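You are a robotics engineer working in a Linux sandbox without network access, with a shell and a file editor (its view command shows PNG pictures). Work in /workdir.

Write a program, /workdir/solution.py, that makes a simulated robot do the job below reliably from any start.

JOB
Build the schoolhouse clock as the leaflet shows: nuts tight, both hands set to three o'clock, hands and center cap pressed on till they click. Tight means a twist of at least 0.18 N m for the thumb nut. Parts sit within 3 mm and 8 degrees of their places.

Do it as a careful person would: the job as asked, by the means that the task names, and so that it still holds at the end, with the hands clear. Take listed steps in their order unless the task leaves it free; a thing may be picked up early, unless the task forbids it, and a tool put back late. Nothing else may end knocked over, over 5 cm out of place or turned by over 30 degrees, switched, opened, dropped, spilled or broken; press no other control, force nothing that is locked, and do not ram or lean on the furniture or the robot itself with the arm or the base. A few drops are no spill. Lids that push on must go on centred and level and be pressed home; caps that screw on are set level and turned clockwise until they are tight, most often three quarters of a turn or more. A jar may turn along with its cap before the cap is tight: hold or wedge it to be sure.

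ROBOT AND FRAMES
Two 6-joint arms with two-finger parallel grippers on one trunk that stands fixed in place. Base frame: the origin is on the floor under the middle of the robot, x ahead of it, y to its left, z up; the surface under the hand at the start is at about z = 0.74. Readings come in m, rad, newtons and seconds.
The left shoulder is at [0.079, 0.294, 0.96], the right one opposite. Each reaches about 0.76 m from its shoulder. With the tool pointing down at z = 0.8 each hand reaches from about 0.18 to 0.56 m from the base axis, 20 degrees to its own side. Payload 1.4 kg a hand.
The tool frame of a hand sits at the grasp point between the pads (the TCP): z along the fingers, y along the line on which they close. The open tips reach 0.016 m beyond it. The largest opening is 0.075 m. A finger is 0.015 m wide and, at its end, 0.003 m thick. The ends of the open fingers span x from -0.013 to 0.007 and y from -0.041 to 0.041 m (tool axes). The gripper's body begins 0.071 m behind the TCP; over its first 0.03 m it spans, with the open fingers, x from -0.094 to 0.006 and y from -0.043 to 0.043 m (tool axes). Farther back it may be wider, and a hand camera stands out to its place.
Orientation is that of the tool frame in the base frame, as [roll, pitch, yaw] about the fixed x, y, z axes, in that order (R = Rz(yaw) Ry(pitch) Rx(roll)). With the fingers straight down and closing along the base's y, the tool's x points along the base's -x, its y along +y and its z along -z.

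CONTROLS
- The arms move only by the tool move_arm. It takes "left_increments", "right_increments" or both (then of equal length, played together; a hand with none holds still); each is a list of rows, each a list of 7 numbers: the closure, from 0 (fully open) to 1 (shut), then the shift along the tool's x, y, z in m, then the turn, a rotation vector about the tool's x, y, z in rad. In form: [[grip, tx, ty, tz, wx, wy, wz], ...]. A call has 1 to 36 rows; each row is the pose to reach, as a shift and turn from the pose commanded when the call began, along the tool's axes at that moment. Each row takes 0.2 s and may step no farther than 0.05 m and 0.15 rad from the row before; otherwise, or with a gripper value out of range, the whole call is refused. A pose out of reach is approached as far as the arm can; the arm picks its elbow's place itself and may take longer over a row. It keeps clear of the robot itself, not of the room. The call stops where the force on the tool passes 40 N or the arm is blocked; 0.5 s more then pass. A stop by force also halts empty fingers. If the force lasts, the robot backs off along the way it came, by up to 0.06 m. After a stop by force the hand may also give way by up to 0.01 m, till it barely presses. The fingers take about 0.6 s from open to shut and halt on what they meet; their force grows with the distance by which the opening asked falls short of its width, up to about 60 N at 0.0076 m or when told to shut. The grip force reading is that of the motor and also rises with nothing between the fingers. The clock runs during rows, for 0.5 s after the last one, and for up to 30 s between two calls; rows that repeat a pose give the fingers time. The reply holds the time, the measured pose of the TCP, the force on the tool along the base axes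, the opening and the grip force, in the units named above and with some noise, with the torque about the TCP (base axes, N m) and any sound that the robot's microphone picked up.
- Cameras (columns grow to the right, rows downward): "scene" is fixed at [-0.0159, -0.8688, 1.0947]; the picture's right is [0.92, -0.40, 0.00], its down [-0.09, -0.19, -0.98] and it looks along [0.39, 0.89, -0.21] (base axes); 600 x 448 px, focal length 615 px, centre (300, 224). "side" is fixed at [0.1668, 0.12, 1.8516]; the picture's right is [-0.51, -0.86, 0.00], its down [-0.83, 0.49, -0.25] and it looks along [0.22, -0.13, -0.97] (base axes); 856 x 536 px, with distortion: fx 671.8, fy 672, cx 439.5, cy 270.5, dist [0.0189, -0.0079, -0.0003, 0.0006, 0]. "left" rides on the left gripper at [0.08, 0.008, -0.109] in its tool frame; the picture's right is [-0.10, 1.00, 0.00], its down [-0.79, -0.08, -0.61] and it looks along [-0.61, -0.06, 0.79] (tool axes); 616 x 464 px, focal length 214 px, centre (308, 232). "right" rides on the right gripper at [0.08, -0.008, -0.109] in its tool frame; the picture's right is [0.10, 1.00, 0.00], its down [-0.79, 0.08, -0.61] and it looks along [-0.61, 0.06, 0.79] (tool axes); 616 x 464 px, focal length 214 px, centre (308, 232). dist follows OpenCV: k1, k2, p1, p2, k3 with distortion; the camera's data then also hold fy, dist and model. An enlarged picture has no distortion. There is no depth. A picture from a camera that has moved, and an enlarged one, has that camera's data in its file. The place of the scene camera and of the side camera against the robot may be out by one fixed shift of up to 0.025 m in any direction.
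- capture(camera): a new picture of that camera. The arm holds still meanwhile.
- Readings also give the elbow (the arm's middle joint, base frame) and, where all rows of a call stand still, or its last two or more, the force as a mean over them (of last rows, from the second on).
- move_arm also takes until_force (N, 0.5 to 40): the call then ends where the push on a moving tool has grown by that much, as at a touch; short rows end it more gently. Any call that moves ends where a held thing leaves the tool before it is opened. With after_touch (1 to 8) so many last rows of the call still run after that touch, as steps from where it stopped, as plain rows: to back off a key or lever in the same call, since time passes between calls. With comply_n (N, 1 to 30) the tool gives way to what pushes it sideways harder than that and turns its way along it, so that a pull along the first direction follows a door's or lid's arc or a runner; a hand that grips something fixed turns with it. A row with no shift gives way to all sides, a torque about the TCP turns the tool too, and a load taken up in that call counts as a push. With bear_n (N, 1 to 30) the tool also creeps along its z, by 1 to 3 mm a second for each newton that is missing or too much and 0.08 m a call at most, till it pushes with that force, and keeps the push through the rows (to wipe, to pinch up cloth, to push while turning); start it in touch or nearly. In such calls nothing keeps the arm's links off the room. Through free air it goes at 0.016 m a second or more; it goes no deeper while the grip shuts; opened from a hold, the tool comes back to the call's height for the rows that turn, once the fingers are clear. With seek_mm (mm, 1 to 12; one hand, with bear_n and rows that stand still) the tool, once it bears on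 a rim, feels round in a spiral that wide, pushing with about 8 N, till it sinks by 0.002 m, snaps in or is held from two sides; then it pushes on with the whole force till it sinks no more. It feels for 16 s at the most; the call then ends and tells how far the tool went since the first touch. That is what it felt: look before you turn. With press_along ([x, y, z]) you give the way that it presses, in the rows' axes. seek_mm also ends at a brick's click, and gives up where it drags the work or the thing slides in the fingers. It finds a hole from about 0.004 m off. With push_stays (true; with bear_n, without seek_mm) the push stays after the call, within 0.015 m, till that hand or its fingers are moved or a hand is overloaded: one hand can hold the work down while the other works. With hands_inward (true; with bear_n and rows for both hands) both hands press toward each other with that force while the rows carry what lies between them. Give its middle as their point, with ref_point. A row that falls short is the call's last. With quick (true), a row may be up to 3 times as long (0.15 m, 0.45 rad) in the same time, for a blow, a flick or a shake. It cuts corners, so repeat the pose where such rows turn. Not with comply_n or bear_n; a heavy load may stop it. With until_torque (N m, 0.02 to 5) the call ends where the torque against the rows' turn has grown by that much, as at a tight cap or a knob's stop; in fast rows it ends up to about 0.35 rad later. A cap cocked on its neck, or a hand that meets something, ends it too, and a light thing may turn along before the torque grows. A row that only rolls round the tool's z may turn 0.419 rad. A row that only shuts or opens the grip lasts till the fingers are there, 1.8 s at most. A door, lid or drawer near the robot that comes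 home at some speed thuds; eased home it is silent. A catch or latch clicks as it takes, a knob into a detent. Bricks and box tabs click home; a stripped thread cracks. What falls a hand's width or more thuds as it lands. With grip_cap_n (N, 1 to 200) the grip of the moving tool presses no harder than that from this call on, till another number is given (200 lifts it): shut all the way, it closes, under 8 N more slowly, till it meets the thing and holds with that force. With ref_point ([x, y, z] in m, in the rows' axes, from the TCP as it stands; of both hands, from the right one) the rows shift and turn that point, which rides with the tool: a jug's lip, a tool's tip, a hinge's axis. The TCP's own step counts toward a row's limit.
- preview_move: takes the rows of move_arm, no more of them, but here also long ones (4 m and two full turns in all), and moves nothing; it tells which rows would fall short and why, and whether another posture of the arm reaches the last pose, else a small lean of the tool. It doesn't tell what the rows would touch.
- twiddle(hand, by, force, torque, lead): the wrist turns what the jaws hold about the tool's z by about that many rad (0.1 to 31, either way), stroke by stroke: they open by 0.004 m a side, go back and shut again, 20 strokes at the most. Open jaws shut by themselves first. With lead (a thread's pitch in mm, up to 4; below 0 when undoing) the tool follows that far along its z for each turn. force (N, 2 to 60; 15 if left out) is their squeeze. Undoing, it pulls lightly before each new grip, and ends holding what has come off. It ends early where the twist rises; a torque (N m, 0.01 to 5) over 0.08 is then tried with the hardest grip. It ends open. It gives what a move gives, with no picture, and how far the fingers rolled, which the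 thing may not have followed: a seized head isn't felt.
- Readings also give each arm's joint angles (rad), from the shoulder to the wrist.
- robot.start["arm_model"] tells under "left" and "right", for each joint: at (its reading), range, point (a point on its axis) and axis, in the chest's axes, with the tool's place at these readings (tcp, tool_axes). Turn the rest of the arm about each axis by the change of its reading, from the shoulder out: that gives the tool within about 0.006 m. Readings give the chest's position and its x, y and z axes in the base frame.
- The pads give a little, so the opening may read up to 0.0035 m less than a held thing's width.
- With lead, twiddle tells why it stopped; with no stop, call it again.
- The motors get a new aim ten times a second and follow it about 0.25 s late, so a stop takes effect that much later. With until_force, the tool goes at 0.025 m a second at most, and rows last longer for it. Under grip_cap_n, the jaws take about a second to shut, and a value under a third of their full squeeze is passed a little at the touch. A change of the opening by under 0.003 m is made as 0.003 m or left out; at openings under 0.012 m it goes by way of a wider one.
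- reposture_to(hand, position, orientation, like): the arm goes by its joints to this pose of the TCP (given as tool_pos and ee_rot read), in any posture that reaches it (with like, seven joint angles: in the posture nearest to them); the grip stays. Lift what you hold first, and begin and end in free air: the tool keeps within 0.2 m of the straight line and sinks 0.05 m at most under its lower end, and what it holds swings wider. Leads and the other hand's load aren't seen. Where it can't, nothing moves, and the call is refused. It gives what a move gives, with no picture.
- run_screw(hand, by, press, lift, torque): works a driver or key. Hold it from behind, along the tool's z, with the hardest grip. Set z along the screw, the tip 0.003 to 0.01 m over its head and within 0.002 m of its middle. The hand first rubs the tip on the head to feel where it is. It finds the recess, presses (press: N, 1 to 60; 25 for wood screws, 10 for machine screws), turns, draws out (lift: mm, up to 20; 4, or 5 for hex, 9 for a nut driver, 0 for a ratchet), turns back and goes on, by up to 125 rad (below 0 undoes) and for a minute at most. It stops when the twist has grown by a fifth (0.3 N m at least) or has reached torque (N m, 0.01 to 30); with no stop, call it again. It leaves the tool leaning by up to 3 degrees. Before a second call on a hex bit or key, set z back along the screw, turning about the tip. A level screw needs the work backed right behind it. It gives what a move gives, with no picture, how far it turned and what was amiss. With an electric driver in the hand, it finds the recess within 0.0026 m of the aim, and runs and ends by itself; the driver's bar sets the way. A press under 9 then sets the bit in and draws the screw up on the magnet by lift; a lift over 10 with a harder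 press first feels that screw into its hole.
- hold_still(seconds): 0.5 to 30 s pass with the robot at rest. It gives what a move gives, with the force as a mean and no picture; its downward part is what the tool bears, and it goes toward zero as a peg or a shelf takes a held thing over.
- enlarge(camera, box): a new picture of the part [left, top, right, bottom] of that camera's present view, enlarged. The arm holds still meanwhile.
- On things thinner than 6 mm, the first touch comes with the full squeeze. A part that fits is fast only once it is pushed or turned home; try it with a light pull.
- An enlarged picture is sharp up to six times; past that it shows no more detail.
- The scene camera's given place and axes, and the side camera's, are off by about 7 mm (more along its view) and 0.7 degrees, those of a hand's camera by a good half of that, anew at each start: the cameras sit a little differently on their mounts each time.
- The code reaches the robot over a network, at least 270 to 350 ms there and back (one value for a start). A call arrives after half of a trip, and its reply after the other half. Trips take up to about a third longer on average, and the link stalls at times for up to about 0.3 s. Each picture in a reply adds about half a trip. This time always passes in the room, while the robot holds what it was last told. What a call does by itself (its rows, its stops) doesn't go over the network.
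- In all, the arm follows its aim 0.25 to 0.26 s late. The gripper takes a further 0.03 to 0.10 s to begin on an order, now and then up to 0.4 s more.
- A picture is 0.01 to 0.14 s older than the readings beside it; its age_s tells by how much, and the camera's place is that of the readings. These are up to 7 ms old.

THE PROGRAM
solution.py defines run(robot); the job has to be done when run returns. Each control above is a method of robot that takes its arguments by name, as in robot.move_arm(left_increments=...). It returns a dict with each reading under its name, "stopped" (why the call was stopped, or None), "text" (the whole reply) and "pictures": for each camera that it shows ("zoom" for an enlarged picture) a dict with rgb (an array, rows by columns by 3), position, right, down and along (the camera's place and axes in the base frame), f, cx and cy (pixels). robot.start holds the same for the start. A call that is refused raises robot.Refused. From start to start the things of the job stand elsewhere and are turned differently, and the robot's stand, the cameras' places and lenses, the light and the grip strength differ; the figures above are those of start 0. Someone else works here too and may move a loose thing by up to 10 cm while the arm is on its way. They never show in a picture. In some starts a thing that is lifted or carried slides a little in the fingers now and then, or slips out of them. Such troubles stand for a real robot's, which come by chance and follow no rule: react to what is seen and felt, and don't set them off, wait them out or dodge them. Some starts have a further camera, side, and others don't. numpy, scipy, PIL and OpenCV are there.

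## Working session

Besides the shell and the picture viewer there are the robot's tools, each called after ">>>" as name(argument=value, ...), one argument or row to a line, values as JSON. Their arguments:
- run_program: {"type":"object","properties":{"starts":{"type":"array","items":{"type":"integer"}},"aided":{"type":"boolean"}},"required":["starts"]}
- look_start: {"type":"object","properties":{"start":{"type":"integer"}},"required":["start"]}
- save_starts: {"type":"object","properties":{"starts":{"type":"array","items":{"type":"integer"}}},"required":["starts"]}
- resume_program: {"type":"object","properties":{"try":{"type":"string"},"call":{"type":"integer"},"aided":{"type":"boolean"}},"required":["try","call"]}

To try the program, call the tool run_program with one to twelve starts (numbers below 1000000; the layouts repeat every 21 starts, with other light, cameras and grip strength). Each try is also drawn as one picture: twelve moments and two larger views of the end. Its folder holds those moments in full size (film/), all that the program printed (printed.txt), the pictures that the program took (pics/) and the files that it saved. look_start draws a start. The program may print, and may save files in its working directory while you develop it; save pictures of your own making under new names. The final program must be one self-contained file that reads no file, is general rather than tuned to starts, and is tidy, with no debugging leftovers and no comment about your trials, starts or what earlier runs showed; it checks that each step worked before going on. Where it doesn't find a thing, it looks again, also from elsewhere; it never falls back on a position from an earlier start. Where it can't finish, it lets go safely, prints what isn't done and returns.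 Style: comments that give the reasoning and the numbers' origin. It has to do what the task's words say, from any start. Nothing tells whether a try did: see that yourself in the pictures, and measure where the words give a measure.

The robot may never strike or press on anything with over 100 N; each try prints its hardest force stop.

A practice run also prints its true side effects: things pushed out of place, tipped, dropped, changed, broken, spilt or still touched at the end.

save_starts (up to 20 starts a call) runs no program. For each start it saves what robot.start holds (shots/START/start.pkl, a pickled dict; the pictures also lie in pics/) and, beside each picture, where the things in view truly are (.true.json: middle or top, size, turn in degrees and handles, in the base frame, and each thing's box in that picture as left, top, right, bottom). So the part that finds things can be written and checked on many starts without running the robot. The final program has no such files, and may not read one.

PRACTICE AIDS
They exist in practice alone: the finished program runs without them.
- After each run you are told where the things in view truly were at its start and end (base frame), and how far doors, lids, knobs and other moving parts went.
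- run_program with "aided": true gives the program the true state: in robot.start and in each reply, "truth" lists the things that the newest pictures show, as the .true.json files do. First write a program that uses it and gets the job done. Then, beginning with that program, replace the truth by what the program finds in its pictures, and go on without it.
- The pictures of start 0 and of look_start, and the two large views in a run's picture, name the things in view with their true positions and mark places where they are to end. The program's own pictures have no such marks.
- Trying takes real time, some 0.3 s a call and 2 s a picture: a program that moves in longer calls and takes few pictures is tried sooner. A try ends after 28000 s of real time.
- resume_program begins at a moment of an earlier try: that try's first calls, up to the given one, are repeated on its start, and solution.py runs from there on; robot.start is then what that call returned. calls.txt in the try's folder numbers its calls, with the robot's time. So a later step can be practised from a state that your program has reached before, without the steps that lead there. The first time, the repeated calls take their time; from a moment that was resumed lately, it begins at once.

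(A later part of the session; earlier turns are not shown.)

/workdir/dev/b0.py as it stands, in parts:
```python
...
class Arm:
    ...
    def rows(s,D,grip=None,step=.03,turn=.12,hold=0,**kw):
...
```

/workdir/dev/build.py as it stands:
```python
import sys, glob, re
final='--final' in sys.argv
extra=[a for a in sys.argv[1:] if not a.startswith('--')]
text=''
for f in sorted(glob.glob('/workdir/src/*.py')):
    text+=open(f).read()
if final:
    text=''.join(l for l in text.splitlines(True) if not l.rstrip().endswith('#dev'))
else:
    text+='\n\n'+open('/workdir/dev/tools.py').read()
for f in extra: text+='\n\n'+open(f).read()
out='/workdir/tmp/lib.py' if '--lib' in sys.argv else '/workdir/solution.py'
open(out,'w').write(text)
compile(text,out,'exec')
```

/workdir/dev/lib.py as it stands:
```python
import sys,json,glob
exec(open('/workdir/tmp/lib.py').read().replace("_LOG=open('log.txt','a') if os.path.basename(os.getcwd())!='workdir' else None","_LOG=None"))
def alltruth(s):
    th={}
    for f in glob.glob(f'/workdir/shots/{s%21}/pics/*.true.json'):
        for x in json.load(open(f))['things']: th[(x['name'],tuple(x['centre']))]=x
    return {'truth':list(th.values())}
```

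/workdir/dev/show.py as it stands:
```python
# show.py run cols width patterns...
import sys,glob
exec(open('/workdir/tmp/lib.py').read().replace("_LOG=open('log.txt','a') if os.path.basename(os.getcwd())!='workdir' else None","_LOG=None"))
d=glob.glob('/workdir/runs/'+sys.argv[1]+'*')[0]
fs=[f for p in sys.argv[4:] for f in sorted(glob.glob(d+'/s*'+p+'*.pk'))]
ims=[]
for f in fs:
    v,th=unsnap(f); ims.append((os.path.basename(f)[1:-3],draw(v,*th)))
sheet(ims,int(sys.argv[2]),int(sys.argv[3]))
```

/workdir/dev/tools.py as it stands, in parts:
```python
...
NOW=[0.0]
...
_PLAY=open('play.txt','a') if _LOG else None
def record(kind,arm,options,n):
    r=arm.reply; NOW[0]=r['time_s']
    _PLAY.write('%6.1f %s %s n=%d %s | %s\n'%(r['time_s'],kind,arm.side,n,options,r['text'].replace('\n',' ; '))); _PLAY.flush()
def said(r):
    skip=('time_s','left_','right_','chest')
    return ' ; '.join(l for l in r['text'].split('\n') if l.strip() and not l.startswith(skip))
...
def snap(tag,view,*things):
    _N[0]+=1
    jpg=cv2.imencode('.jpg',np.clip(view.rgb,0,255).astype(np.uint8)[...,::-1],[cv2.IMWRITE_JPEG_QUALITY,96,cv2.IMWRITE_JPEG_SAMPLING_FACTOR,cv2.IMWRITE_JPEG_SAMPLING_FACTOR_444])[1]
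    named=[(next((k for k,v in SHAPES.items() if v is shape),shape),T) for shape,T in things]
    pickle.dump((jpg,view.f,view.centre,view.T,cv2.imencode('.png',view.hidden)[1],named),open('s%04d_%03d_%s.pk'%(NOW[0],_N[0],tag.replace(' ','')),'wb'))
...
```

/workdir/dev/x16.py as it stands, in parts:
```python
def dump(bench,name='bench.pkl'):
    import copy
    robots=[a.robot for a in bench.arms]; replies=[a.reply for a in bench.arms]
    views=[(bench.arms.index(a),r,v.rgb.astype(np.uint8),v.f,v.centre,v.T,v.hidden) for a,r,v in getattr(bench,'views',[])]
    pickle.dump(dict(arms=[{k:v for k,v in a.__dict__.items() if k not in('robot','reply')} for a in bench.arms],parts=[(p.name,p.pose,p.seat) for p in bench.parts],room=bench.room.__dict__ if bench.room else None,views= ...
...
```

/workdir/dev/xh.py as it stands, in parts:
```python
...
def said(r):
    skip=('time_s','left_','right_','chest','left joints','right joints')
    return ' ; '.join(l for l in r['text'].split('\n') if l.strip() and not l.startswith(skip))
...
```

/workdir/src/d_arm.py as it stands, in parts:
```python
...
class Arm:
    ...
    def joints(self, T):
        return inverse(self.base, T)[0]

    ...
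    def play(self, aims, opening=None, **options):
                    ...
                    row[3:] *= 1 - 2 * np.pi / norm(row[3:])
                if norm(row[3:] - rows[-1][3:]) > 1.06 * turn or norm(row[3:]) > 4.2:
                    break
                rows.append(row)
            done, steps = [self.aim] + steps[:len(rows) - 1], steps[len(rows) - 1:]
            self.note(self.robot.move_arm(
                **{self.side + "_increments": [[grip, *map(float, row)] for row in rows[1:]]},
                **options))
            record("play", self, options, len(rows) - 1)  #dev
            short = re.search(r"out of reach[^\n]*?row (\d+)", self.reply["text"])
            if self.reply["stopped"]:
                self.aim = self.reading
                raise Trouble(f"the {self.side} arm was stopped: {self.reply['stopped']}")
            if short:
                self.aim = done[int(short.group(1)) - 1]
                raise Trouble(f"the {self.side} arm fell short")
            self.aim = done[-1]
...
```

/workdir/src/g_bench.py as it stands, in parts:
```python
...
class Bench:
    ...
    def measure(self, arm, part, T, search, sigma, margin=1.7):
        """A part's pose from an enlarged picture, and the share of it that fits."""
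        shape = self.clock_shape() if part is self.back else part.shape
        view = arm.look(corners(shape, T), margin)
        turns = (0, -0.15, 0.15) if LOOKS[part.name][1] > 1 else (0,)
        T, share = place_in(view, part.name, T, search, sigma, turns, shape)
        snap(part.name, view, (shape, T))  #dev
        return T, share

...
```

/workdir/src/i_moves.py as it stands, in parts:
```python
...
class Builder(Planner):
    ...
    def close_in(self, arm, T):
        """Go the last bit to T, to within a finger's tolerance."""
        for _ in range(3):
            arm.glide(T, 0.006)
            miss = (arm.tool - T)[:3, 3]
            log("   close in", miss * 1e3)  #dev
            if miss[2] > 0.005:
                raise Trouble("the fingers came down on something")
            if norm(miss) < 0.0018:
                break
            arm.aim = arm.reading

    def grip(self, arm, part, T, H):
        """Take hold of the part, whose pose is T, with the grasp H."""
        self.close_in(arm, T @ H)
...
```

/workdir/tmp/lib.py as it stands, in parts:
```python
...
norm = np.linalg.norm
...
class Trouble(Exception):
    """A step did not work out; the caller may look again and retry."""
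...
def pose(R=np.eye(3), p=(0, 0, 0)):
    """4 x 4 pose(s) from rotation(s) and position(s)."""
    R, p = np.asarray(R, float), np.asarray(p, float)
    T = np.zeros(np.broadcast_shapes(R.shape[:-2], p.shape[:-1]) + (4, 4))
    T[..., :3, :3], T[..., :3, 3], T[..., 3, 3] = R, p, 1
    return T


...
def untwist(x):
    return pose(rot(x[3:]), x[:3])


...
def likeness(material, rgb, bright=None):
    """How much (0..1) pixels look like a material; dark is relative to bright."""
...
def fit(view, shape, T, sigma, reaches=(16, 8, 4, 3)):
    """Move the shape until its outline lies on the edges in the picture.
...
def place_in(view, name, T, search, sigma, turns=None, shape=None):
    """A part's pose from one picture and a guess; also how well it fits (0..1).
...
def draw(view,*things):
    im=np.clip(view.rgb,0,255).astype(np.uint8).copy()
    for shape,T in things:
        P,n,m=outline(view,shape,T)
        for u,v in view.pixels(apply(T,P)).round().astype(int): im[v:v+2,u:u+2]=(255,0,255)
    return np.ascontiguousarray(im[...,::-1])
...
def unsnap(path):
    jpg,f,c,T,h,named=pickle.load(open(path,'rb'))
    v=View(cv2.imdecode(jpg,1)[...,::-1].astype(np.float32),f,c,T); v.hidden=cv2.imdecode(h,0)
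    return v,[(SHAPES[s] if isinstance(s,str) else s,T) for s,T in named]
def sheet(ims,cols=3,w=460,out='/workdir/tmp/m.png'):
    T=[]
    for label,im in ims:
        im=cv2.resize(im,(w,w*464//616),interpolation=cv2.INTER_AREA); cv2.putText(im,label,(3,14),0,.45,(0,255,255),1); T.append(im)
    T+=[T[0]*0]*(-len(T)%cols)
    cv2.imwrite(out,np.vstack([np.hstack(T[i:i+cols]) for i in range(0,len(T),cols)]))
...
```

```bash
cd /workdir; python3 dev/build.py
```

```text
(no output)
```

>>> run_program(
  starts=[0,3,12],
)

```text
start 0: the program ran to its end; ended at 250 s after 146 calls; force stops 0; side effects: none; picture: runs/026_start0/film.png
truly, at the start (base frame, m): clock back middle [0.471, 0.122, 0.77], turned -89.0 degrees; minute gear middle [0.479, -0.022, 0.763], turned 158.0 degrees; double gear middle [0.303, 0.034, 0.747], turned 21.0 degrees; hour gear middle [0.619, 0.174, 0.755], turned -10.0 degrees; clock dial middle [0.543, 0.323, 0.746], turned 75.0 degrees; thumb nut middle [0.309, -0.167, 0.745], turned 38.0 degrees; thumb nut middle [0.389, 0.0, 0.745], turned -154.0 degrees; thumb nut middle [0.555, 0.002, 0.745], turned -5.0 degrees; short hour hand middle [0.539, -0.092, 0.744], turned -137.0 degrees; long minute hand middle [0.316, 0.137, 0.744], turned 111.0 degrees; center cap middle [0.363, -0.1, 0.745], turned 81.0 degrees; top bar middle [0.35, -0.5, 0.748], turned -90.0 degrees; red bead middle [0.365, -0.348, 0.748], turned -90.0 degrees; middle beam middle [0.415, -0.5, 0.746], turned -90.0 degrees; green bead middle [0.431, -0.348, 0.748], turned -90.0 degrees; yellow bead middle [0.365, -0.282, 0.748], turned -90.0 degrees
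truly, at the end (base frame, m): clock back middle [0.385, 0.032, 0.77], turned -88.0 degrees; minute gear middle [0.479, -0.022, 0.763], turned 158.0 degrees; double gear middle [0.399, 0.231, 0.747], turned 53.0 degrees; hour gear middle [0.619, 0.174, 0.755], turned -10.0 degrees; clock dial middle [0.543, 0.323, 0.746], turned 75.0 degrees; thumb nut middle [0.309, -0.167, 0.745], turned 38.0 degrees; thumb nut middle [0.399, 0.337, 0.745], turned -107.0 degrees; thumb nut middle [0.555, 0.002, 0.745], turned -5.0 degrees; short hour hand middle [0.539, -0.092, 0.744], turned -137.0 degrees; long minute hand middle [0.35, 0.298, 0.744], turned -100.0 degrees; center cap middle [0.363, -0.1, 0.745], turned 81.0 degrees; red bead middle [0.497, -0.216, 0.748], turned -90.0 degrees; yellow bead middle [0.431, -0.216, 0.748], turned -90.0 degrees; blue bead middle [0.365, -0.216, 0.748], turned -90.0 degrees; red bead middle [0.497, -0.282, 0.748], turned -90.0 degrees; blue bead middle [0.431, -0.282, 0.748], turned -90.0 degrees
Not done: the fingers came down on something

start 3: the program ran to its end; ended at 190 s after 115 calls; force stops 0; side effects: none; picture: runs/026_start3/film.png
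truly, at the start (base frame, m): clock back middle [0.445, 0.134, 0.77], turned 0.0 degrees; minute gear middle [0.61, 0.045, 0.763], turned -128.0 degrees; double gear middle [0.557, -0.025, 0.747], turned 71.0 degrees; hour gear middle [0.537, -0.128, 0.755], turned -82.0 degrees; clock dial middle [0.591, 0.338, 0.746], turned -98.0 degrees; thumb nut middle [0.579, 0.106, 0.745], turned -43.0 degrees; thumb nut middle [0.453, -0.031, 0.745], turned -159.0 degrees; thumb nut middle [0.432, -0.105, 0.745], turned 120.0 degrees; short hour hand middle [0.665, -0.118, 0.744], turned -131.0 degrees; long minute hand middle [0.376, 0.344, 0.744], turned -29.0 degrees; center cap middle [0.582, 0.21, 0.745], turned 62.0 degrees; top bar middle [0.4, -0.5, 0.748], turned -90.0 degrees; red bead middle [0.415, -0.348, 0.748], turned -90.0 degrees; yellow bead middle [0.415, -0.282, 0.748], turned -90.0 degrees; middle beam middle [0.465, -0.5, 0.746], turned -90.0 degrees; green bead middle [0.481, -0.348, 0.748], turned -90.0 degrees
truly, at the end (base frame, m): clock back middle [0.392, 0.113, 0.77], turned 45.0 degrees; minute gear middle [0.407, 0.099, 0.771], turned -128.0 degrees; double gear middle [0.557, -0.025, 0.747], turned 71.0 degrees; hour gear middle [0.478, -0.149, 0.755], turned -81.0 degrees; clock dial middle [0.591, 0.338, 0.746], turned -98.0 degrees; thumb nut middle [0.579, 0.106, 0.745], turned -43.0 degrees; thumb nut middle [0.453, -0.031, 0.745], turned -159.0 degrees; thumb nut middle [0.432, -0.105, 0.745], turned 120.0 degrees; short hour hand middle [0.665, -0.118, 0.744], turned -131.0 degrees; long minute hand middle [0.376, 0.344, 0.744], turned -29.0 degrees; center cap middle [0.582, 0.21, 0.745], turned 62.0 degrees; red bead middle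 [0.547, -0.216, 0.748], turned -90.0 degrees; yellow bead middle [0.481, -0.216, 0.748], turned -90.0 degrees; blue bead middle [0.415, -0.216, 0.748], turned -90.0 degrees; red bead middle [0.547, -0.282, 0.748], turned -90.0 degrees; blue bead middle [0.481, -0.282, 0.748], turned -90.0 degrees
Not done: the fingers came down on something

start 12: the program ran to its end; ended at 251 s after 158 calls; force stops 0; side effects: clock idler is still touched; picture: runs/026_start12/film.png
truly, at the start (base frame, m): clock back middle [0.46, 0.066, 0.77], turned 85.0 degrees; minute gear middle [0.31, 0.107, 0.763], turned 84.0 degrees; double gear middle [0.26, 0.011, 0.747], turned 131.0 degrees; hour gear middle [0.527, -0.179, 0.755], turned -43.0 degrees; clock dial middle [0.403, 0.308, 0.746], turned 20.0 degrees; thumb nut middle [0.342, -0.076, 0.745], turned 39.0 degrees; thumb nut middle [0.564, -0.07, 0.745], turned 64.0 degrees; thumb nut middle [0.377, -0.19, 0.745], turned 69.0 degrees; short hour hand middle [0.284, -0.204, 0.744], turned 65.0 degrees; long minute hand middle [0.244, 0.332, 0.744], turned 4.0 degrees; center cap middle [0.507, -0.267, 0.745], turned 36.0 degrees; blue bead middle [0.315, -0.266, 0.748], turned -90.0 degrees; yellow bead middle [0.381, -0.266, 0.748], turned -90.0 degrees; red bead middle [0.447, -0.266, 0.748], turned -90.0 degrees; yellow bead middle [0.315, -0.332, 0.748], turned -90.0 degrees; blue bead middle [0.381, -0.332, 0.748], turned -90.0 degrees
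truly, at the end (base frame, m): clock back middle [0.372, -0.047, 0.77], turned 86.0 degrees; minute gear middle [0.393, -0.048, 0.771], turned 144.0 degrees; double gear middle [0.397, -0.013, 0.776], turned 122.0 degrees; hour gear middle [0.527, -0.179, 0.755], turned -43.0 degrees; clock dial middle [0.403, 0.308, 0.746], turned 20.0 degrees; thumb nut middle [0.439, -0.202, 0.745], turned 9.0 degrees; thumb nut middle [0.564, -0.07, 0.745], turned 64.0 degrees; thumb nut middle [0.377, -0.19, 0.745], turned 69.0 degrees; short hour hand middle [0.284, -0.204, 0.744], turned 65.0 degrees; long minute hand middle [0.244, 0.332, 0.744], turned 4.0 degrees; center cap middle [0.507, -0.267, 0.745], turned 36.0 degrees; yellow bead middle [0.381, -0.266, 0.748], turned -90.0 degrees; red bead middle [0.447, -0.266, 0.748], turned -90.0 degrees; blue bead middle [0.315, -0.266, 0.748], turned -90.0 degrees; leaflet middle [0.718, 0.038, 0.873], turned -91.0 degrees; blue bead middle [0.381, -0.332, 0.748], turned -90.0 degrees
Not done: the double gear does not sit right in the fingers
```

```bash
cd /workdir; for s in 0 3 12; do echo "--- $s"; sed -n '/===== -1/,$p' runs/026_start$s/log.txt | cut -c1-170 | grep -v ' go ' | tail -75; done
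```

```text
--- 0
  96.3 ===== -1 calls 61 cpu 5.97
  96.3 station [0.36 0.04] 0.75 0.4 0.45
  96.3 PICK double gear left 5.5 0
 100.9 locate double gear 0.97 [299.82  35.21 742.37  -0.17  -0.04   3.56] moved [-0.84 -1.49  2.37]
 105.5 locate double gear 0.969 [300.81  36.45 742.8   -0.24  -0.1    3.77] moved [0.99 1.24 0.43]
 107.9    close in [-1.44 -0.12  2.06]
 109.1    close in [ 1.68 -1.17  0.9 ]
 110.2    close in [ 0.61 -0.78  0.91]
 111.4 grip double gear 13.4
 113.0 load double gear 0.985 13.4 change [-0.31  0.17  0.27 -0.09 -0.05  0.4 ] in tool [ 1.45 -0.1  24.12]
 113.0 PUT double gear [396.  234.  740.    0.    0.   33.7]
 121.6 load double gear 0.975 13.1 change [ 0.03 -0.03 -0.06 -0.06 -0.03 12.68] in tool [ 1.42 -0.1  24.18]
 128.9 locate double gear 0.963 [394.72 234.97 742.1   -0.05  -0.06  47.67] moved [0.02 0.39 2.1 ]
 128.9 PICK nut left 5.5 0
 134.0 locate nut 0.783 [385.26   2.95 742.06   0.01   0.     3.95] moved [-1.82 -0.06  2.06]
 138.6 locate nut 0.759 [385.25   3.64 742.58   0.08   0.     4.74] moved [-0.01  0.69  0.52]
 141.1    close in [ 0.54 -0.63 -0.79]
 142.8 grip nut 24.6
 144.4   tipped? 0.811 0.789 [-0.13 -0.06  0.59  0.49  1.5  -2.18]
 144.4 load nut 0.811 24.6 change [ 0.19 -0.37  0.06  0.    0.01 -1.11] in tool [ 0.42 -0.13 18.16]
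 144.4 PUT nut [396.   342.   740.     0.     0.    49.49]
 154.5   tipped? 0.78 0.802 [-0.23  0.27  0.47  0.71  0.84  2.15]
 154.5 load nut 0.78 24.6 change [0.   0.04 0.08 0.01 0.01 1.65] in tool [ 0.44 -0.1  18.08]
 162.2 locate nut 0.724 [393.74 341.46 742.65   0.03   0.03  50.59] moved [-1.29 -0.81  2.65]
 162.2 PICK minute hand left 0.524 0
 170.0 locate minute hand 0.856 [ 334.29  148.79  742.77   -0.02    0.04 -158.65] moved [ 0.19 -1.22  2.77]
 174.5 locate minute hand 0.926 [ 334.79  149.02  742.95   -0.04    0.09 -158.71] moved [0.5  0.23 0.19]
 176.8    close in [-1.37  0.86  0.18]
 178.0 grip minute hand 18.6
 179.6 load minute hand 1 18.6 change [ 0.69  0.29 -0.25 -0.    0.    1.32] in tool [-0.62 -0.09 18.92]
 179.6 PUT minute hand [324.   306.   740.     0.     0.    -8.96]
 191.4 load minute hand 1 18.6 change [-0.06 -0.01  0.13 -0.    0.    0.07] in tool [-0.56 -0.07 18.79]
 198.6 locate minute hand 0.962 [321.43 307.08 742.5    0.08   0.05  -8.72] moved [-0.61  0.47  2.5 ]
 198.6 BACK 0.165
 198.6 PICK back left 0.524 0
 204.4 locate back 0.866 [445.44 124.35 741.16  -0.11  -0.2  -88.35] moved [-0.82 -2.08  1.16]
 209.0 locate back 0.874 [446.06 125.55 741.75  -0.1   -0.21 -88.25] moved [0.62 1.2  0.6 ]
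 212.1    close in [ 0.43 -0.47  1.7 ]
 213.3    close in [ 1.51 -1.45  0.26]
 214.5    close in [-0.44  0.9   0.04]
 215.7 grip back 5.1
 217.3 load back 0.92 5.1 change [-0.16 -0.2   0.16  0.01 -0.13  0.16] in tool [-0.77 -0.09 43.88]
 217.3 PUT back [360.    36.   740.     0.     0.   -88.03]
 225.1 load back 0.915 5.1 change [ 0.02 -0.02 -0.04  0.01 -0.07 -0.05] in tool [-0.78 -0.12 43.91]
 232.8 locate back 0.896 [361.03  34.54 742.38  -0.19  -0.3  -87.63] moved [ 0.04 -1.08  2.38]
 232.8 ===== 0 calls 139 cpu 9.51
 232.8 PLAN minute gear pick 0.12 seat 1.85e-05 direct 0.304 staged inf
 232.8 PICK minute gear right 4.71 0
 242.3 locate minute gear 0.93 [475.95 -16.15 740.78  -0.09  -0.04  51.5 ] moved [-3.25  1.85  0.78]
 246.9 locate minute gear 0.967 [475.73 -15.93 740.75  -0.39   0.    51.31] moved [-0.21  0.22 -0.04]
 249.7    close in [3.08 1.48 6.41]
--- 3
  96.4 ===== -1 calls 61 cpu 5.48
  96.4 station [0.4 0.1] 0.178 0.392 0.522
  96.4 BACK 0.309
  96.4 PICK back left 5.76 0
 100.9 locate back 0.898 [428.03 117.1  740.38   0.02  -0.06   1.84] moved [-2.58 -2.32  0.38]
 105.5 locate back 0.899 [428.87 118.53 740.62   0.08  -0.15   2.  ] moved [0.83 1.43 0.24]
 108.6    close in [-0.06 -0.4   1.37]
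 109.8 grip back 5.3
 111.4 load back 0.922 5.3 change [-1.75  0.93  0.73  0.05  0.07 -0.04] in tool [ 2.   -0.07 44.64]
 111.4 PUT back [396.    99.   740.     0.     0.    47.08]
 119.7 load back 0.937 5.3 change [ 0.05 -0.06  0.01  0.06  0.05  0.05] in tool [ 1.93 -0.1  44.63]
 127.2 locate back 0.875 [395.34  99.94 740.87   0.11  -0.07  46.55] moved [ 0.32 -0.4   0.87]
 127.2 ===== 0 calls 79 cpu 6.25
 127.2 PLAN minute gear pick 0.212 seat 0.0108 direct 1.04 staged inf
 127.2 PICK minute gear left 5.5 0.55
 132.1 locate minute gear 0.983 [602.77  53.36 738.95  -0.02   0.09  53.61] moved [10.77  9.95 -1.05]
 136.7 locate minute gear 1 [603.33  53.05 740.6   -0.03   0.04  53.95] moved [ 0.56 -0.3   1.65]
 139.9    close in [-1.31  0.04  1.84]
 141.1    close in [ 3.09 -2.26  3.2 ]
 142.3    close in [-0.47  1.42 -0.81]
 143.5 grip minute gear 10.8
 145.2 load minute gear 0.939 10.8 change [-0.29  1.85  1.72 -0.    0.02 35.55] in tool [14.53 -0.06 31.54]
 151.0 clock 0.828 [394.53  99.54 740.69  -0.28   0.08  46.73]
 151.0 load minute gear 0.95 10.8 change [-0.11 -0.16 -0.03  0.   -0.01 35.89] in tool [14.39 -0.08 31.67]
 157.4    at [-0.1   2.03] 65.9 0 push 0 [1.7, -0.1, -0.8] left joints allow a turn about the tool's z of: [2.094, -2.094]
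 157.4 clock 0.848 [395.03  99.69 741.41  -0.18   0.12  46.85]
 157.4 load minute gear 0.9 10.8 change [ 0.09  0.02  0.01 -0.   -0.    0.05] in tool [14.46 -0.06 31.61]
 160.9    at [-1.    4.81] 53.3 0 push 2 [0.1, 1.2, 0.8] left joints allow a turn about the tool's z of: [2.094, -2.094]
 160.9 CAUGHT minute gear 1 [-1.    4.81] in tool [4.25 0.29]
 162.5    at [-0.66  5.24] 41.7 0 push 0 [0.0, 0.4, -0.7] left joints allow a turn about the tool's z of: [2.094, -2.094]
 164.1    at [-0.87  5.8 ] 29.1 0 push 0 [-0.9, 1.0, -0.2] left joints allow a turn about the tool's z of: [2.094, -2.094]
 165.8    at [-1.32  4.95] 16.6 0 push 0 [-0.3, 1.3, -0.3] left joints allow a turn about the tool's z of: [2.094, -2.094]
 167.4    at [-1.13  5.23] 11.6 0 push 0 [-0.8, 0.2, -0.8] left joints allow a turn about the tool's z of: [2.094, -2.094]
 168.8    at [-1.21  6.8 ] 7.98 0 push 2 [-1.4, 1.1, 3.7] left joints allow a turn about the tool's z of: [2.094, -2.094]
 173.6 clock 0.888 [389.99 102.69 740.94  -0.38   0.15  46.6 ]
 173.6 FITTED minute gear 0.945 [-0.04 -0.02  0.05 -0.1   0.02 35.66]
 173.6 ===== 1 calls 108 cpu 7.49
 173.6 PLAN double gear pick 0.124 seat 0.193 direct 0.849 staged inf
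 173.6 PICK double gear right 0.524 0.4
 182.7 locate double gear 0.977 [545.11 -12.75 738.25  -0.22   0.08   6.97] moved [ 6.02 14.78 -1.75]
 187.4 locate double gear 0.993 [546.11 -14.39 739.29  -0.26   0.12   6.76] moved [ 1.   -1.65  1.04]
 189.7    close in [1.97 0.29 5.24]
--- 12
 102.1 ===== -1 calls 67 cpu 6
 102.1 station [ 0.39 -0.04] 0.259 0.415 0.475
 102.1 PICK nut right 0.785 0
 106.9 locate nut 0.678 [335.33 -71.36 741.23   0.02   0.06  -0.02] moved [3.27 5.79 1.23]
 111.5 locate nut 0.674 [335.75 -72.49 742.12   0.01   0.12  -1.86] moved [ 0.43 -1.13  0.88]
 113.8    close in [-1.62 -1.43 -1.24]
 115.0    close in [2.72 2.38 1.26]
 116.2    close in [-1.32 -0.74 -0.46]
 118.0 grip nut 24.6
 119.7   tipped? 0.817 0.804 [ 0.17  0.3  -0.47 -0.34  0.19 -3.81]
 119.7 load nut 0.817 24.6 change [ 0.25  0.38 -0.61 -0.01  0.01 -2.52] in tool [-2.01  0.08 19.14]
 119.7 PUT nut [ 432.   -198.    740.      0.      0.    -30.01]
 127.0   tipped? 0.815 0.804 [-0.18 -0.21  0.35 -0.41  0.63 -1.89]
 127.0 load nut 0.815 24.6 change [-0.04 -0.03  0.08 -0.    0.01 -1.55] in tool [-1.96  0.09 19.06]
 135.0 locate nut 0.739 [ 433.37 -196.97  740.14   -0.02    0.05  -38.3 ] moved [0.18 0.26 0.14]
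 135.0 BACK 0.234
 135.0 PICK back left 4.19 0.2
 142.5 locate back 0.849 [472.07  67.09 740.21   0.09   0.03  86.19] moved [-2.2  -2.17  0.21]
 147.1 locate back 0.822 [472.83  68.03 740.72  -0.02  -0.01  86.26] moved [0.76 0.95 0.52]
 150.2    close in [-1.    1.51 -0.86]
 151.4    close in [ 1.69 -0.55  3.9 ]
 152.8    close in [-0.78  0.24 -0.18]
 154.0 grip back 5.3
 155.7 load back 0.861 5.3 change [ 0.12 -0.04  0.71 -0.03 -0.05 -0.1 ] in tool [ 6.45  0.13 43.67]
 155.7 PUT back [387.  -45.  740.    0.    0.   86.4]
 163.4 load back 0.856 5.3 change [ 0.05  0.01 -0.   -0.04 -0.02  0.07] in tool [ 6.48  0.16 43.67]
 171.3 locate back 0.828 [386.85 -44.73 742.33  -0.14   0.09  86.86] moved [ 0.76 -0.57  2.33]
 171.3 ===== 0 calls 110 cpu 7.69
 171.3 PLAN minute gear pick 0.000316 seat 0.000187 direct 0.0809 staged inf
 171.3 PICK minute gear right 5.76 0
 180.8 locate minute gear 0.986 [301.11 110.75 741.84   0.03  -0.14  49.14] moved [-0.31 -0.21  1.84]
 185.5 locate minute gear 1 [301.65 110.84 743.44  -0.04  -0.48  48.92] moved [0.54 0.09 1.6 ]
 188.6    close in [-0.93  0.4  -0.34]
 189.9 grip minute gear 10.6
 191.5 load minute gear 0.892 10.6 change [ 0.07  0.29 -0.41 -0.03 -0.01 36.58] in tool [-0.69  0.19 36.07]
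 196.7 clock 0.873 [389.27 -44.17 740.97   0.24  -0.28  87.11]
 196.7 load minute gear 1 10.6 change [-0.03  0.01  0.01 -0.02 -0.01 -0.17] in tool [-0.68  0.16 36.06]
 203.1    at [-1.87  2.58] 65.4 0 push 0 [-0.4, 0.5, -0.3] right joints allow a turn about the tool's z of: [2.094, -2.094]
 203.1 clock 0.9 [388.14 -43.61 740.84   0.33  -0.18  87.2 ]
 203.1 load minute gear 1 10.6 change [-0.02  0.02  0.04 -0.02 -0.01  0.02] in tool [-0.67  0.14 36.01]
 206.5    at [0.06 1.43] 53.8 0 push 2 [-0.5, -0.4, -0.8] right joints allow a turn about the tool's z of: [2.094, -2.094]
 206.5 CAUGHT minute gear 1 [0.06 1.43] in tool [0.97 1.05]
 208.2    at [0.06 1.82] 42.6 0 push 0 [0.2, -0.3, 0.5] right joints allow a turn about the tool's z of: [2.094, -2.094]
 209.8    at [0.22 1.95] 30.6 0 push 0 [0.2, -0.1, -0.5] right joints allow a turn about the tool's z of: [2.094, -2.094]
 211.6    at [-0.26  2.02] 17.9 0 push 0 [-3.6, -2.9, -0.8] right joints allow a turn about the tool's z of: [2.094, -2.094]
 213.2    at [-0.05  1.21] 12.9 0 push 0 [-1.6, -1.4, 0.1] right joints allow a turn about the tool's z of: [2.094, -2.094]
 214.7    at [0.03 0.9 ] 7.63 0 push 2 [-1.8, -1.0, 2.2] right joints allow a turn about the tool's z of: [2.094, -2.094]
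 219.6 clock 0.937 [387.06 -44.66 740.95   0.29  -0.29  87.18]
 219.6 FITTED minute gear 0.919 [ 0.12  0.23  1.06 -0.03  0.12  0.26]
 219.6 ===== 1 calls 138 cpu 8.81
 219.6 PLAN double gear pick 2.17e-05 seat 0.173 direct 0.174 staged inf
 219.6 PICK double gear right 1.05 0
 224.1 locate double gear 0.978 [253.09  14.78 742.43   0.21  -0.08  17.84] moved [0.21 2.57 2.43]
 228.9 locate double gear 0.96 [253.5   14.19 743.14   0.33  -0.17  29.72] moved [ 0.41 -0.59  0.71]
 231.3    close in [ 0.02 -1.26  0.71]
 232.5 grip double gear 13.4
 234.2 load double gear 0.99 13.4 change [-0.2  -0.05  0.18  0.08 -0.1  -0.01] in tool [-1.08  0.08 24.02]
 238.0 clock 0.908 [388.12 -45.67 740.85   0.31  -0.24  87.02]
 238.0 load double gear 0.857 13.4 change [ 0.06  0.05 -0.08  0.04 -0.07  0.04] in tool [-1.15  0.08 24.11]
 244.3    at [2.69 2.35] 58.1 0 push 0 [-1.4, -1.7, 0.1] right joints allow a turn about the tool's z of: [2.269, -1.92]
 246.0    at [4.15 0.94] 46.1 0 push 0 [-3.0, -3.6, -0.1] right joints allow a turn about the tool's z of: [2.269, -1.92]
 247.6    at [4.02 0.31] 33.4 0 push 0 [-3.0, -2.6, -0.2] right joints allow a turn about the tool's z of: [2.269, -1.92]
 249.2    at [ 4.6  -0.38] 29.2 0 push 0 [-2.4, -1.6, -0.5] right joints allow a turn about the tool's z of: [2.269, -1.92]
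 249.2 clock 0.955 [386.9  -44.19 741.46   0.41  -0.13  87.12]
 249.2   tipped? 0.405 0.443 [ 0.16 -0.17  2.38 -8.    1.39 -0.06]
 249.2 load double gear 0.405 13.4 change [ 0.08  0.06  5.64  0.   -0.    0.06] in tool [-1.21  0.08 18.47]
```

```bash
cd /workdir; python3 dev/build.py --lib; ls runs/026_start12/*.pk | tail -12; python3 dev/show.py 026_start12 3 500 '023[48]_*double' '0249_'
```

```text
runs/026_start12/s0203_053_clock.pk
runs/026_start12/s0203_054_minutegear.pk
runs/026_start12/s0219_055_clock.pk
runs/026_start12/s0219_056_minutegear.pk
runs/026_start12/s0224_057_doublegear.pk
runs/026_start12/s0228_058_doublegear.pk
runs/026_start12/s0234_059_doublegear.pk
runs/026_start12/s0238_060_clock.pk
runs/026_start12/s0238_061_doublegear.pk
runs/026_start12/s0249_062_clock.pk
runs/026_start12/s0249_063_doublegear.pk
runs/026_start12/s0249_064_doublegear.pk
```

View /workdir/tmp/m.png

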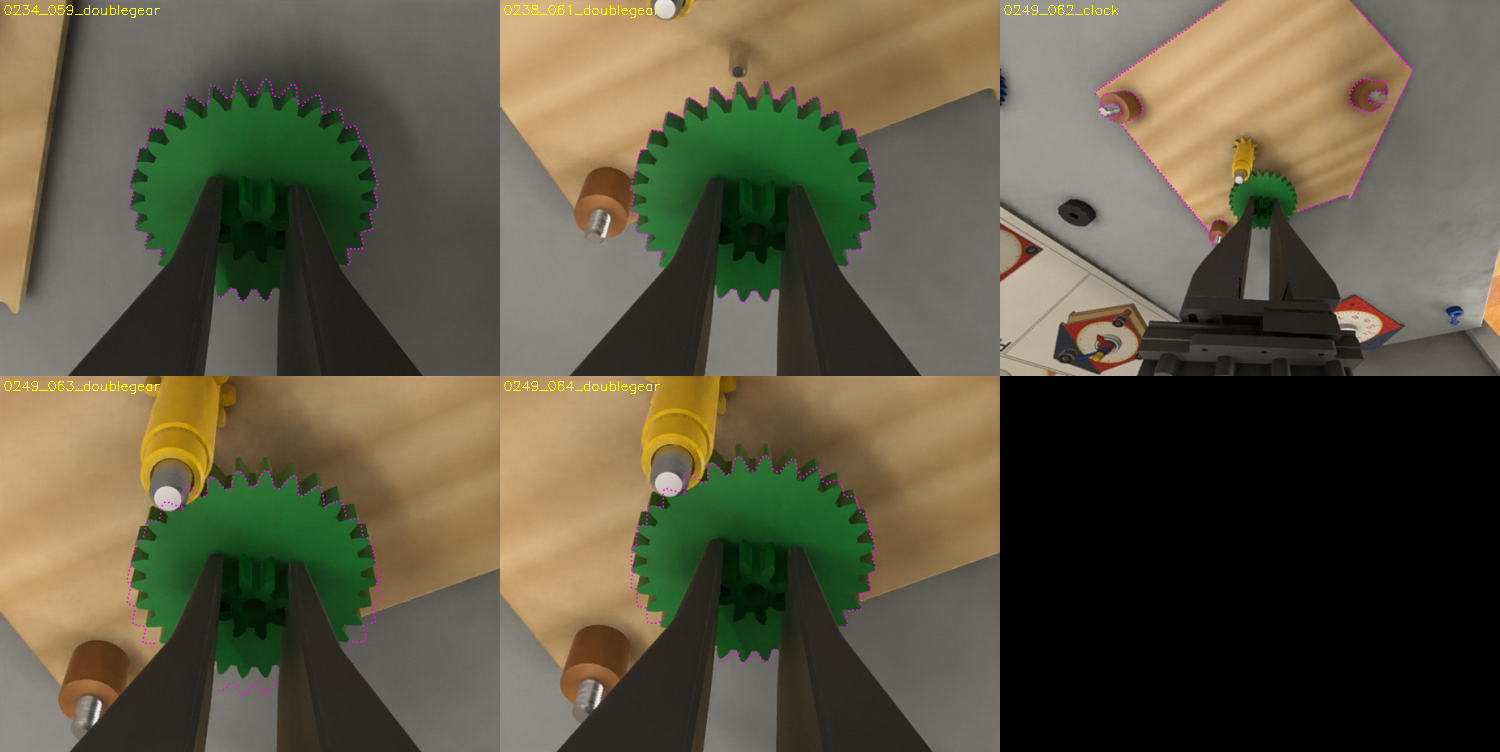

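```bash
cd /workdir; python3 - <<'E'
import re
def sub(f,a,b):
    s=open(f).read(); assert s.count(a)==1,(f,a,s.count(a)); open(f,'w').write(s.replace(a,b))
sub('src/g_bench.py','''        T, share = place_in(view, part.name, T, search, sigma, turns, shape)
        snap(part.name''','''        # Mostly the guess is right to a few pixels, and then no search can mislead.
        best = fit(view, shape, T, sigma, (8, 4, 3))
        if best[1] < 0.9:
            best = max(best, place_in(view, part.name, T, search, sigma, turns, shape),
                       key=lambda result: result[1])
        T, share = best
        snap(part.name''')
sub('src/i_moves.py','''            if miss[2] > 0.005:
                raise Trouble("the fingers came down on something")
            if norm(miss) < 0.0018:
                break
            arm.aim = arm.reading
''','''            if norm(miss) < 0.0018:
                break
            arm.aim = arm.reading
        if miss[2] > 0.004:
            raise Trouble("the fingers came down on something")
''')
sub('src/d_arm.py','''            record("play", self, options, len(rows) - 1)  #dev''','''            record("play", self, options, rows[1:])  #dev''')
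sub('dev/tools.py','''def record(kind,arm,options,n):
    r=arm.reply; NOW[0]=r['time_s']
''','''_CMD={}
def record(kind,arm,options,rows):
    r=arm.reply; NOW[0]=r['time_s']; n=len(rows)
    st=arm.robot.start
    C=_CMD.get(arm.side,pose(Rotation.from_euler('xyz',st[arm.side+'_ee_rot']).as_matrix(),st[arm.side+'_tool_pos']))
    cs=np.array([C@untwist(x) for x in rows]); _CMD[arm.side]=cs[-1]
    import sys as _s
    who=[]; f=_s._getframe(2)
    while f and len(who)<4: who.append(f.f_code.co_name); f=f.f_back
    with open('cmd.pk','ab') as fh: pickle.dump((NOW[0],arm.side,who,arm.joints(cs),arm.joints(arm.reading),r[arm.side+'_joint angles'] if arm.side+'_joint angles' in r else None,r[arm.side+'_ft_force'],r[arm.side+'_wrist_torque']),fh)
''')
sub('dev/tools.py',"skip=('time_s','left_','right_','chest')","skip=('time_s','left_','right_','chest','left joints','right joints')")
E
python3 dev/build.py
```

```text
(no output)
```

>>> run_program(
  starts=[0,12],
)

```text
start 0: the program ran to its end; ended at 319 s after 189 calls; force stops 0; side effects: clock idler is still touched; picture: runs/027_start0/film.png
truly, at the start (base frame, m): clock back middle [0.471, 0.122, 0.77], turned -89.0 degrees; minute gear middle [0.479, -0.022, 0.763], turned 158.0 degrees; double gear middle [0.303, 0.034, 0.747], turned 21.0 degrees; hour gear middle [0.619, 0.174, 0.755], turned -10.0 degrees; clock dial middle [0.543, 0.323, 0.746], turned 75.0 degrees; thumb nut middle [0.309, -0.167, 0.745], turned 38.0 degrees; thumb nut middle [0.389, 0.0, 0.745], turned -154.0 degrees; thumb nut middle [0.555, 0.002, 0.745], turned -5.0 degrees; short hour hand middle [0.539, -0.092, 0.744], turned -137.0 degrees; long minute hand middle [0.316, 0.137, 0.744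], turned 111.0 degrees; center cap middle [0.363, -0.1, 0.745], turned 81.0 degrees; top bar middle [0.35, -0.5, 0.748], turned -90.0 degrees; red bead middle [0.365, -0.348, 0.748], turned -90.0 degrees; middle beam middle [0.415, -0.5, 0.746], turned -90.0 degrees; green bead middle [0.431, -0.348, 0.748], turned -90.0 degrees; yellow bead middle [0.365, -0.282, 0.748], turned -90.0 degrees
truly, at the end (base frame, m): clock back middle [0.384, 0.031, 0.77], turned -88.0 degrees; minute gear middle [0.363, 0.031, 0.771], turned -42.0 degrees; double gear middle [0.361, -0.001, 0.772], turned 8.0 degrees; hour gear middle [0.619, 0.174, 0.755], turned -10.0 degrees; clock dial middle [0.543, 0.323, 0.746], turned 75.0 degrees; thumb nut middle [0.309, -0.167, 0.745], turned 38.0 degrees; thumb nut middle [0.291, 0.232, 0.745], turned -124.0 degrees; thumb nut middle [0.555, 0.002, 0.745], turned -5.0 degrees; short hour hand middle [0.539, -0.092, 0.744], turned -137.0 degrees; long minute hand middle [0.351, 0.297, 0.744], turned -100.0 degrees; center cap middle [0.363, -0.1, 0.745], turned 81.0 degrees; blue bead middle [0.365, -0.216, 0.748], turned -90.0 degrees; yellow bead middle [0.431, -0.216, 0.748], turned -90.0 degrees; red bead middle [0.497, -0.216, 0.748], turned -90.0 degrees; yellow bead middle [0.365, -0.282, 0.748], turned -90.0 degrees; red bead middle [0.365, -0.348, 0.748], turned -90.0 degrees
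Not done: the double gear does not sit right in the fingers

start 12: the program ran to its end; ended at 248 s after 153 calls; force stops 0; side effects: clock idler is still touched; picture: runs/027_start12/film.png
truly, at the start (base frame, m): clock back middle [0.46, 0.066, 0.77], turned 85.0 degrees; minute gear middle [0.31, 0.107, 0.763], turned 84.0 degrees; double gear middle [0.26, 0.011, 0.747], turned 131.0 degrees; hour gear middle [0.527, -0.179, 0.755], turned -43.0 degrees; clock dial middle [0.403, 0.308, 0.746], turned 20.0 degrees; thumb nut middle [0.342, -0.076, 0.745], turned 39.0 degrees; thumb nut middle [0.564, -0.07, 0.745], turned 64.0 degrees; thumb nut middle [0.377, -0.19, 0.745], turned 69.0 degrees; short hour hand middle [0.284, -0.204, 0.744], turned 65.0 degrees; long minute hand middle [0.244, 0.332, 0.744], turned 4.0 degrees; center cap middle [0.507, -0.267, 0.745], turned 36.0 degrees; blue bead middle [0.315, -0.266, 0.748], turned -90.0 degrees; yellow bead middle [0.381, -0.266, 0.748], turned -90.0 degrees; red bead middle [0.447, -0.266, 0.748], turned -90.0 degrees; yellow bead middle [0.315, -0.332, 0.748], turned -90.0 degrees; blue bead middle [0.381, -0.332, 0.748], turned -90.0 degrees
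truly, at the end (base frame, m): clock back middle [0.399, 0.082, 0.77], turned 10.0 degrees; minute gear middle [0.403, 0.061, 0.771], turned 79.0 degrees; double gear middle [0.434, 0.07, 0.776], turned 168.0 degrees; hour gear middle [0.527, -0.179, 0.755], turned -43.0 degrees; clock dial middle [0.403, 0.308, 0.746], turned 20.0 degrees; thumb nut middle [0.342, -0.076, 0.745], turned 39.0 degrees; thumb nut middle [0.564, -0.07, 0.745], turned 64.0 degrees; thumb nut middle [0.377, -0.19, 0.745], turned 69.0 degrees; short hour hand middle [0.284, -0.204, 0.744], turned 65.0 degrees; long minute hand middle [0.244, 0.332, 0.744], turned 4.0 degrees; center cap middle [0.507, -0.267, 0.745], turned 36.0 degrees; yellow bead middle [0.315, -0.332, 0.748], turned -90.0 degrees; blue bead middle [0.315, -0.266, 0.748], turned -90.0 degrees; leaflet middle [0.718, 0.038, 0.873], turned -91.0 degrees; red bead middle [0.315, -0.398, 0.748], turned -90.0 degrees; blue bead middle [0.381, -0.332, 0.748], turned -90.0 degrees
Not done: the double gear does not sit right in the fingers
```

```bash
cd /workdir; for s in 0 12; do echo "--- $s"; sed -n '/===== 1/,$p' runs/027_start$s/log.txt | cut -c1-150 | grep -v ' go ' | tail -14; done; python3 dev/build.py --lib; ls runs/027_start0/*.pk | tail -4;  ls runs/027_start12/*.pk | tail -4
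```

```text
--- 0
 295.3    close in [-1.18 -0.48  1.18]
 296.5 grip double gear 13.4
 298.1 load double gear 0.928 13.1 change [-0.16  0.03  0.27 -0.11 -0.07  3.09] in tool [-1.02 -0.09 24.4 ]
 304.4 clock 0.951 [360.67  33.72 741.15  -0.34  -0.28 -87.64]
 304.4   tipped? 0.784 0.825 [ 0.13 -0.19 -0.04 -1.32 -0.6  12.  ]
 304.4 load double gear 0.784 13.1 change [ 0.02  0.    0.09 -0.13 -0.07 12.04] in tool [-1.03 -0.08 24.31]
 311.3    at [5.16 2.29] 55.7 0 push 0 [-1.1, 1.1, -0.8] 
 312.9    at [ 5.51 -0.21] 47.1 0 push 0 [0.6, 1.5, 0.7] 
 314.5    at [5.   1.21] 38.6 0 push 0 [-0.8, 1.4, -0.3] 
 316.1    at [5.02 0.97] 31.9 0 push 0 [1.0, 0.7, 0.1] 
 317.7    at [-2.08 -3.7 ] 25.5 0 push 0 [-1.0, 2.6, 0.1] 
 317.7 clock 0.947 [360.32  34.47 742.25  -0.38  -0.25 -87.72]
 317.7   tipped? 0.387 0.372 [ 0.07 -0.15  5.85 -1.79 -0.83  0.07]
 317.7 load double gear 0.387 13.4 change [ 0.04 -0.05  5.34 -0.02  0.01  0.05] in tool [-1.06 -0.09 18.97]
--- 12
 224.3    close in [0.58 0.28 0.91]
 225.6 grip double gear 14.3
 227.2 load double gear 0.99 14.3 change [-0.47  0.62 -0.48 -0.09 -0.02  0.37] in tool [ 0.86 -0.1  24.89]
 232.8 clock 0.945 [396.11  63.75 741.05  -0.05  -0.27  11.41]
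 232.8   tipped? 0.708 0.693 [ 0.07 -0.17 -0.23 -0.44 -0.03 12.04]
 232.8 load double gear 0.708 14.3 change [ 0.04 -0.11 -0.15 -0.08  0.   12.03] in tool [ 0.75 -0.11 25.03]
 239.8    at [ 5.05 -0.45] 56.9 0 push 0 [-2.6, 2.2, -0.4] 
 241.4    at [ 4.93 -0.66] 48.6 0 push 0 [-3.9, 2.8, -0.6] 
 243.1    at [3.55 0.23] 40.6 0 push 0 [-1.6, 0.8, -0.1] 
 244.7    at [ 4.16 -0.91] 32.7 0 push 0 [-0.3, 0.9, -0.9] 
 246.3    at [-1.88  2.  ] 28.6 0 push 0 [-2.6, 0.9, -0.6] 
 246.3 clock 0.94 [394.24  62.41 741.27   0.02  -0.22  11.2 ]
 246.3   tipped? 0.42 0.473 [-0.25  0.04  2.35  5.5   6.01 -0.15]
 246.3 load double gear 0.42 14.3 change [ 0.08 -0.2   5.31 -0.   -0.01  0.12] in tool [ 0.55 -0.09 19.72]
runs/027_start0/s0304_067_doublegear.pk
runs/027_start0/s0317_068_clock.pk
runs/027_start0/s0317_069_doublegear.pk
runs/027_start0/s0317_070_doublegear.pk
runs/027_start12/s0232_059_doublegear.pk
runs/027_start12/s0246_060_clock.pk
runs/027_start12/s0246_061_doublegear.pk
runs/027_start12/s0246_062_doublegear.pk
```

```bash
cd /workdir; cat > tmp/a.py <<'E'
exec(open('/workdir/dev/lib.py').read())
ims=[]
for f in ['runs/027_start0/s0304_067_doublegear.pk','runs/027_start0/s0317_069_doublegear.pk','runs/027_start12/s0246_061_doublegear.pk']:
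    v,th=unsnap(f); ims.append((f[-25:],draw(v,*th)))
for f in ['runs/027_start0/s0304_067_doublegear.pk','runs/027_start0/s0317_069_doublegear.pk','runs/027_start12/s0246_061_doublegear.pk']:
    v,th=unsnap(f); l=likeness('green',v.rgb); ims.append(('',np.dstack([l*255,l*255,v.hidden*255]).astype(np.uint8)))
    hsv=cv2.cvtColor(v.rgb,cv2.COLOR_RGB2HSV)
    print(hsv[95:135:3,300].round(1).tolist())
sheet(ims,3,560)
E
python3 tmp/a.py
```

```text
[[35.79999923706055, 0.4000000059604645, 208.0], [34.20000076293945, 0.4000000059604645, 211.0], [41.5, 0.30000001192092896, 210.0], [57.20000076293945, 0.4000000059604645, 121.0], [82.69999694824219, 0.4000000059604645, 118.0], [81.30000305175781, 0.4000000059604645, 122.0], [77.69999694824219, 0.4000000059604645, 121.0], [83.19999694824219, 0.4000000059604645, 118.0], [107.4000015258789, 0.4000000059604645, 130.0], [129.10000610351562, 0.5, 165.0], [132.8000030517578, 0.6000000238418579, 168.0], [132.5, 0.6000000238418579, 163.0], [132.5, 0.6000000238418579, 164.0], [132.5, 0.6000000238418579, 164.0]]
[[37.20000076293945, 0.5, 63.0], [38.70000076293945, 0.5, 66.0], [52.70000076293945, 0.6000000238418579, 57.0], [72.0, 0.6000000238418579, 81.0], [75.0, 0.6000000238418579, 81.0], [77.0, 0.6000000238418579, 79.0], [79.5999984741211, 0.6000000238418579, 78.0], [77.0, 0.6000000238418579, 77.0], [109.0999984741211, 0.6000000238418579, 94.0], [129.39999389648438, 0.5, 156.0], [132.8000030517578, 0.6000000238418579, 153.0], [133.3000030517578, 0.6000000238418579, 148.0], [132.39999389648438, 0.6000000238418579, 145.0], [132.39999389648438, 0.6000000238418579, 147.0]]
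[[32.29999923706055, 0.5, 104.0], [33.79999923706055, 0.5, 100.0], [40.400001525878906, 0.5, 97.0], [61.400001525878906, 0.5, 91.0], [80.80000305175781, 0.5, 96.0], [91.0999984741211, 0.6000000238418579, 98.0], [91.0999984741211, 0.6000000238418579, 101.0], [91.0999984741211, 0.5, 102.0], [103.30000305175781, 0.6000000238418579, 105.0], [116.19999694824219, 0.6000000238418579, 104.0], [126.4000015258789, 0.699999988079071, 106.0], [130.39999389648438, 0.699999988079071, 110.0], [129.89999389648438, 0.699999988079071, 109.0], [129.89999389648438, 0.699999988079071, 108.0]]
```

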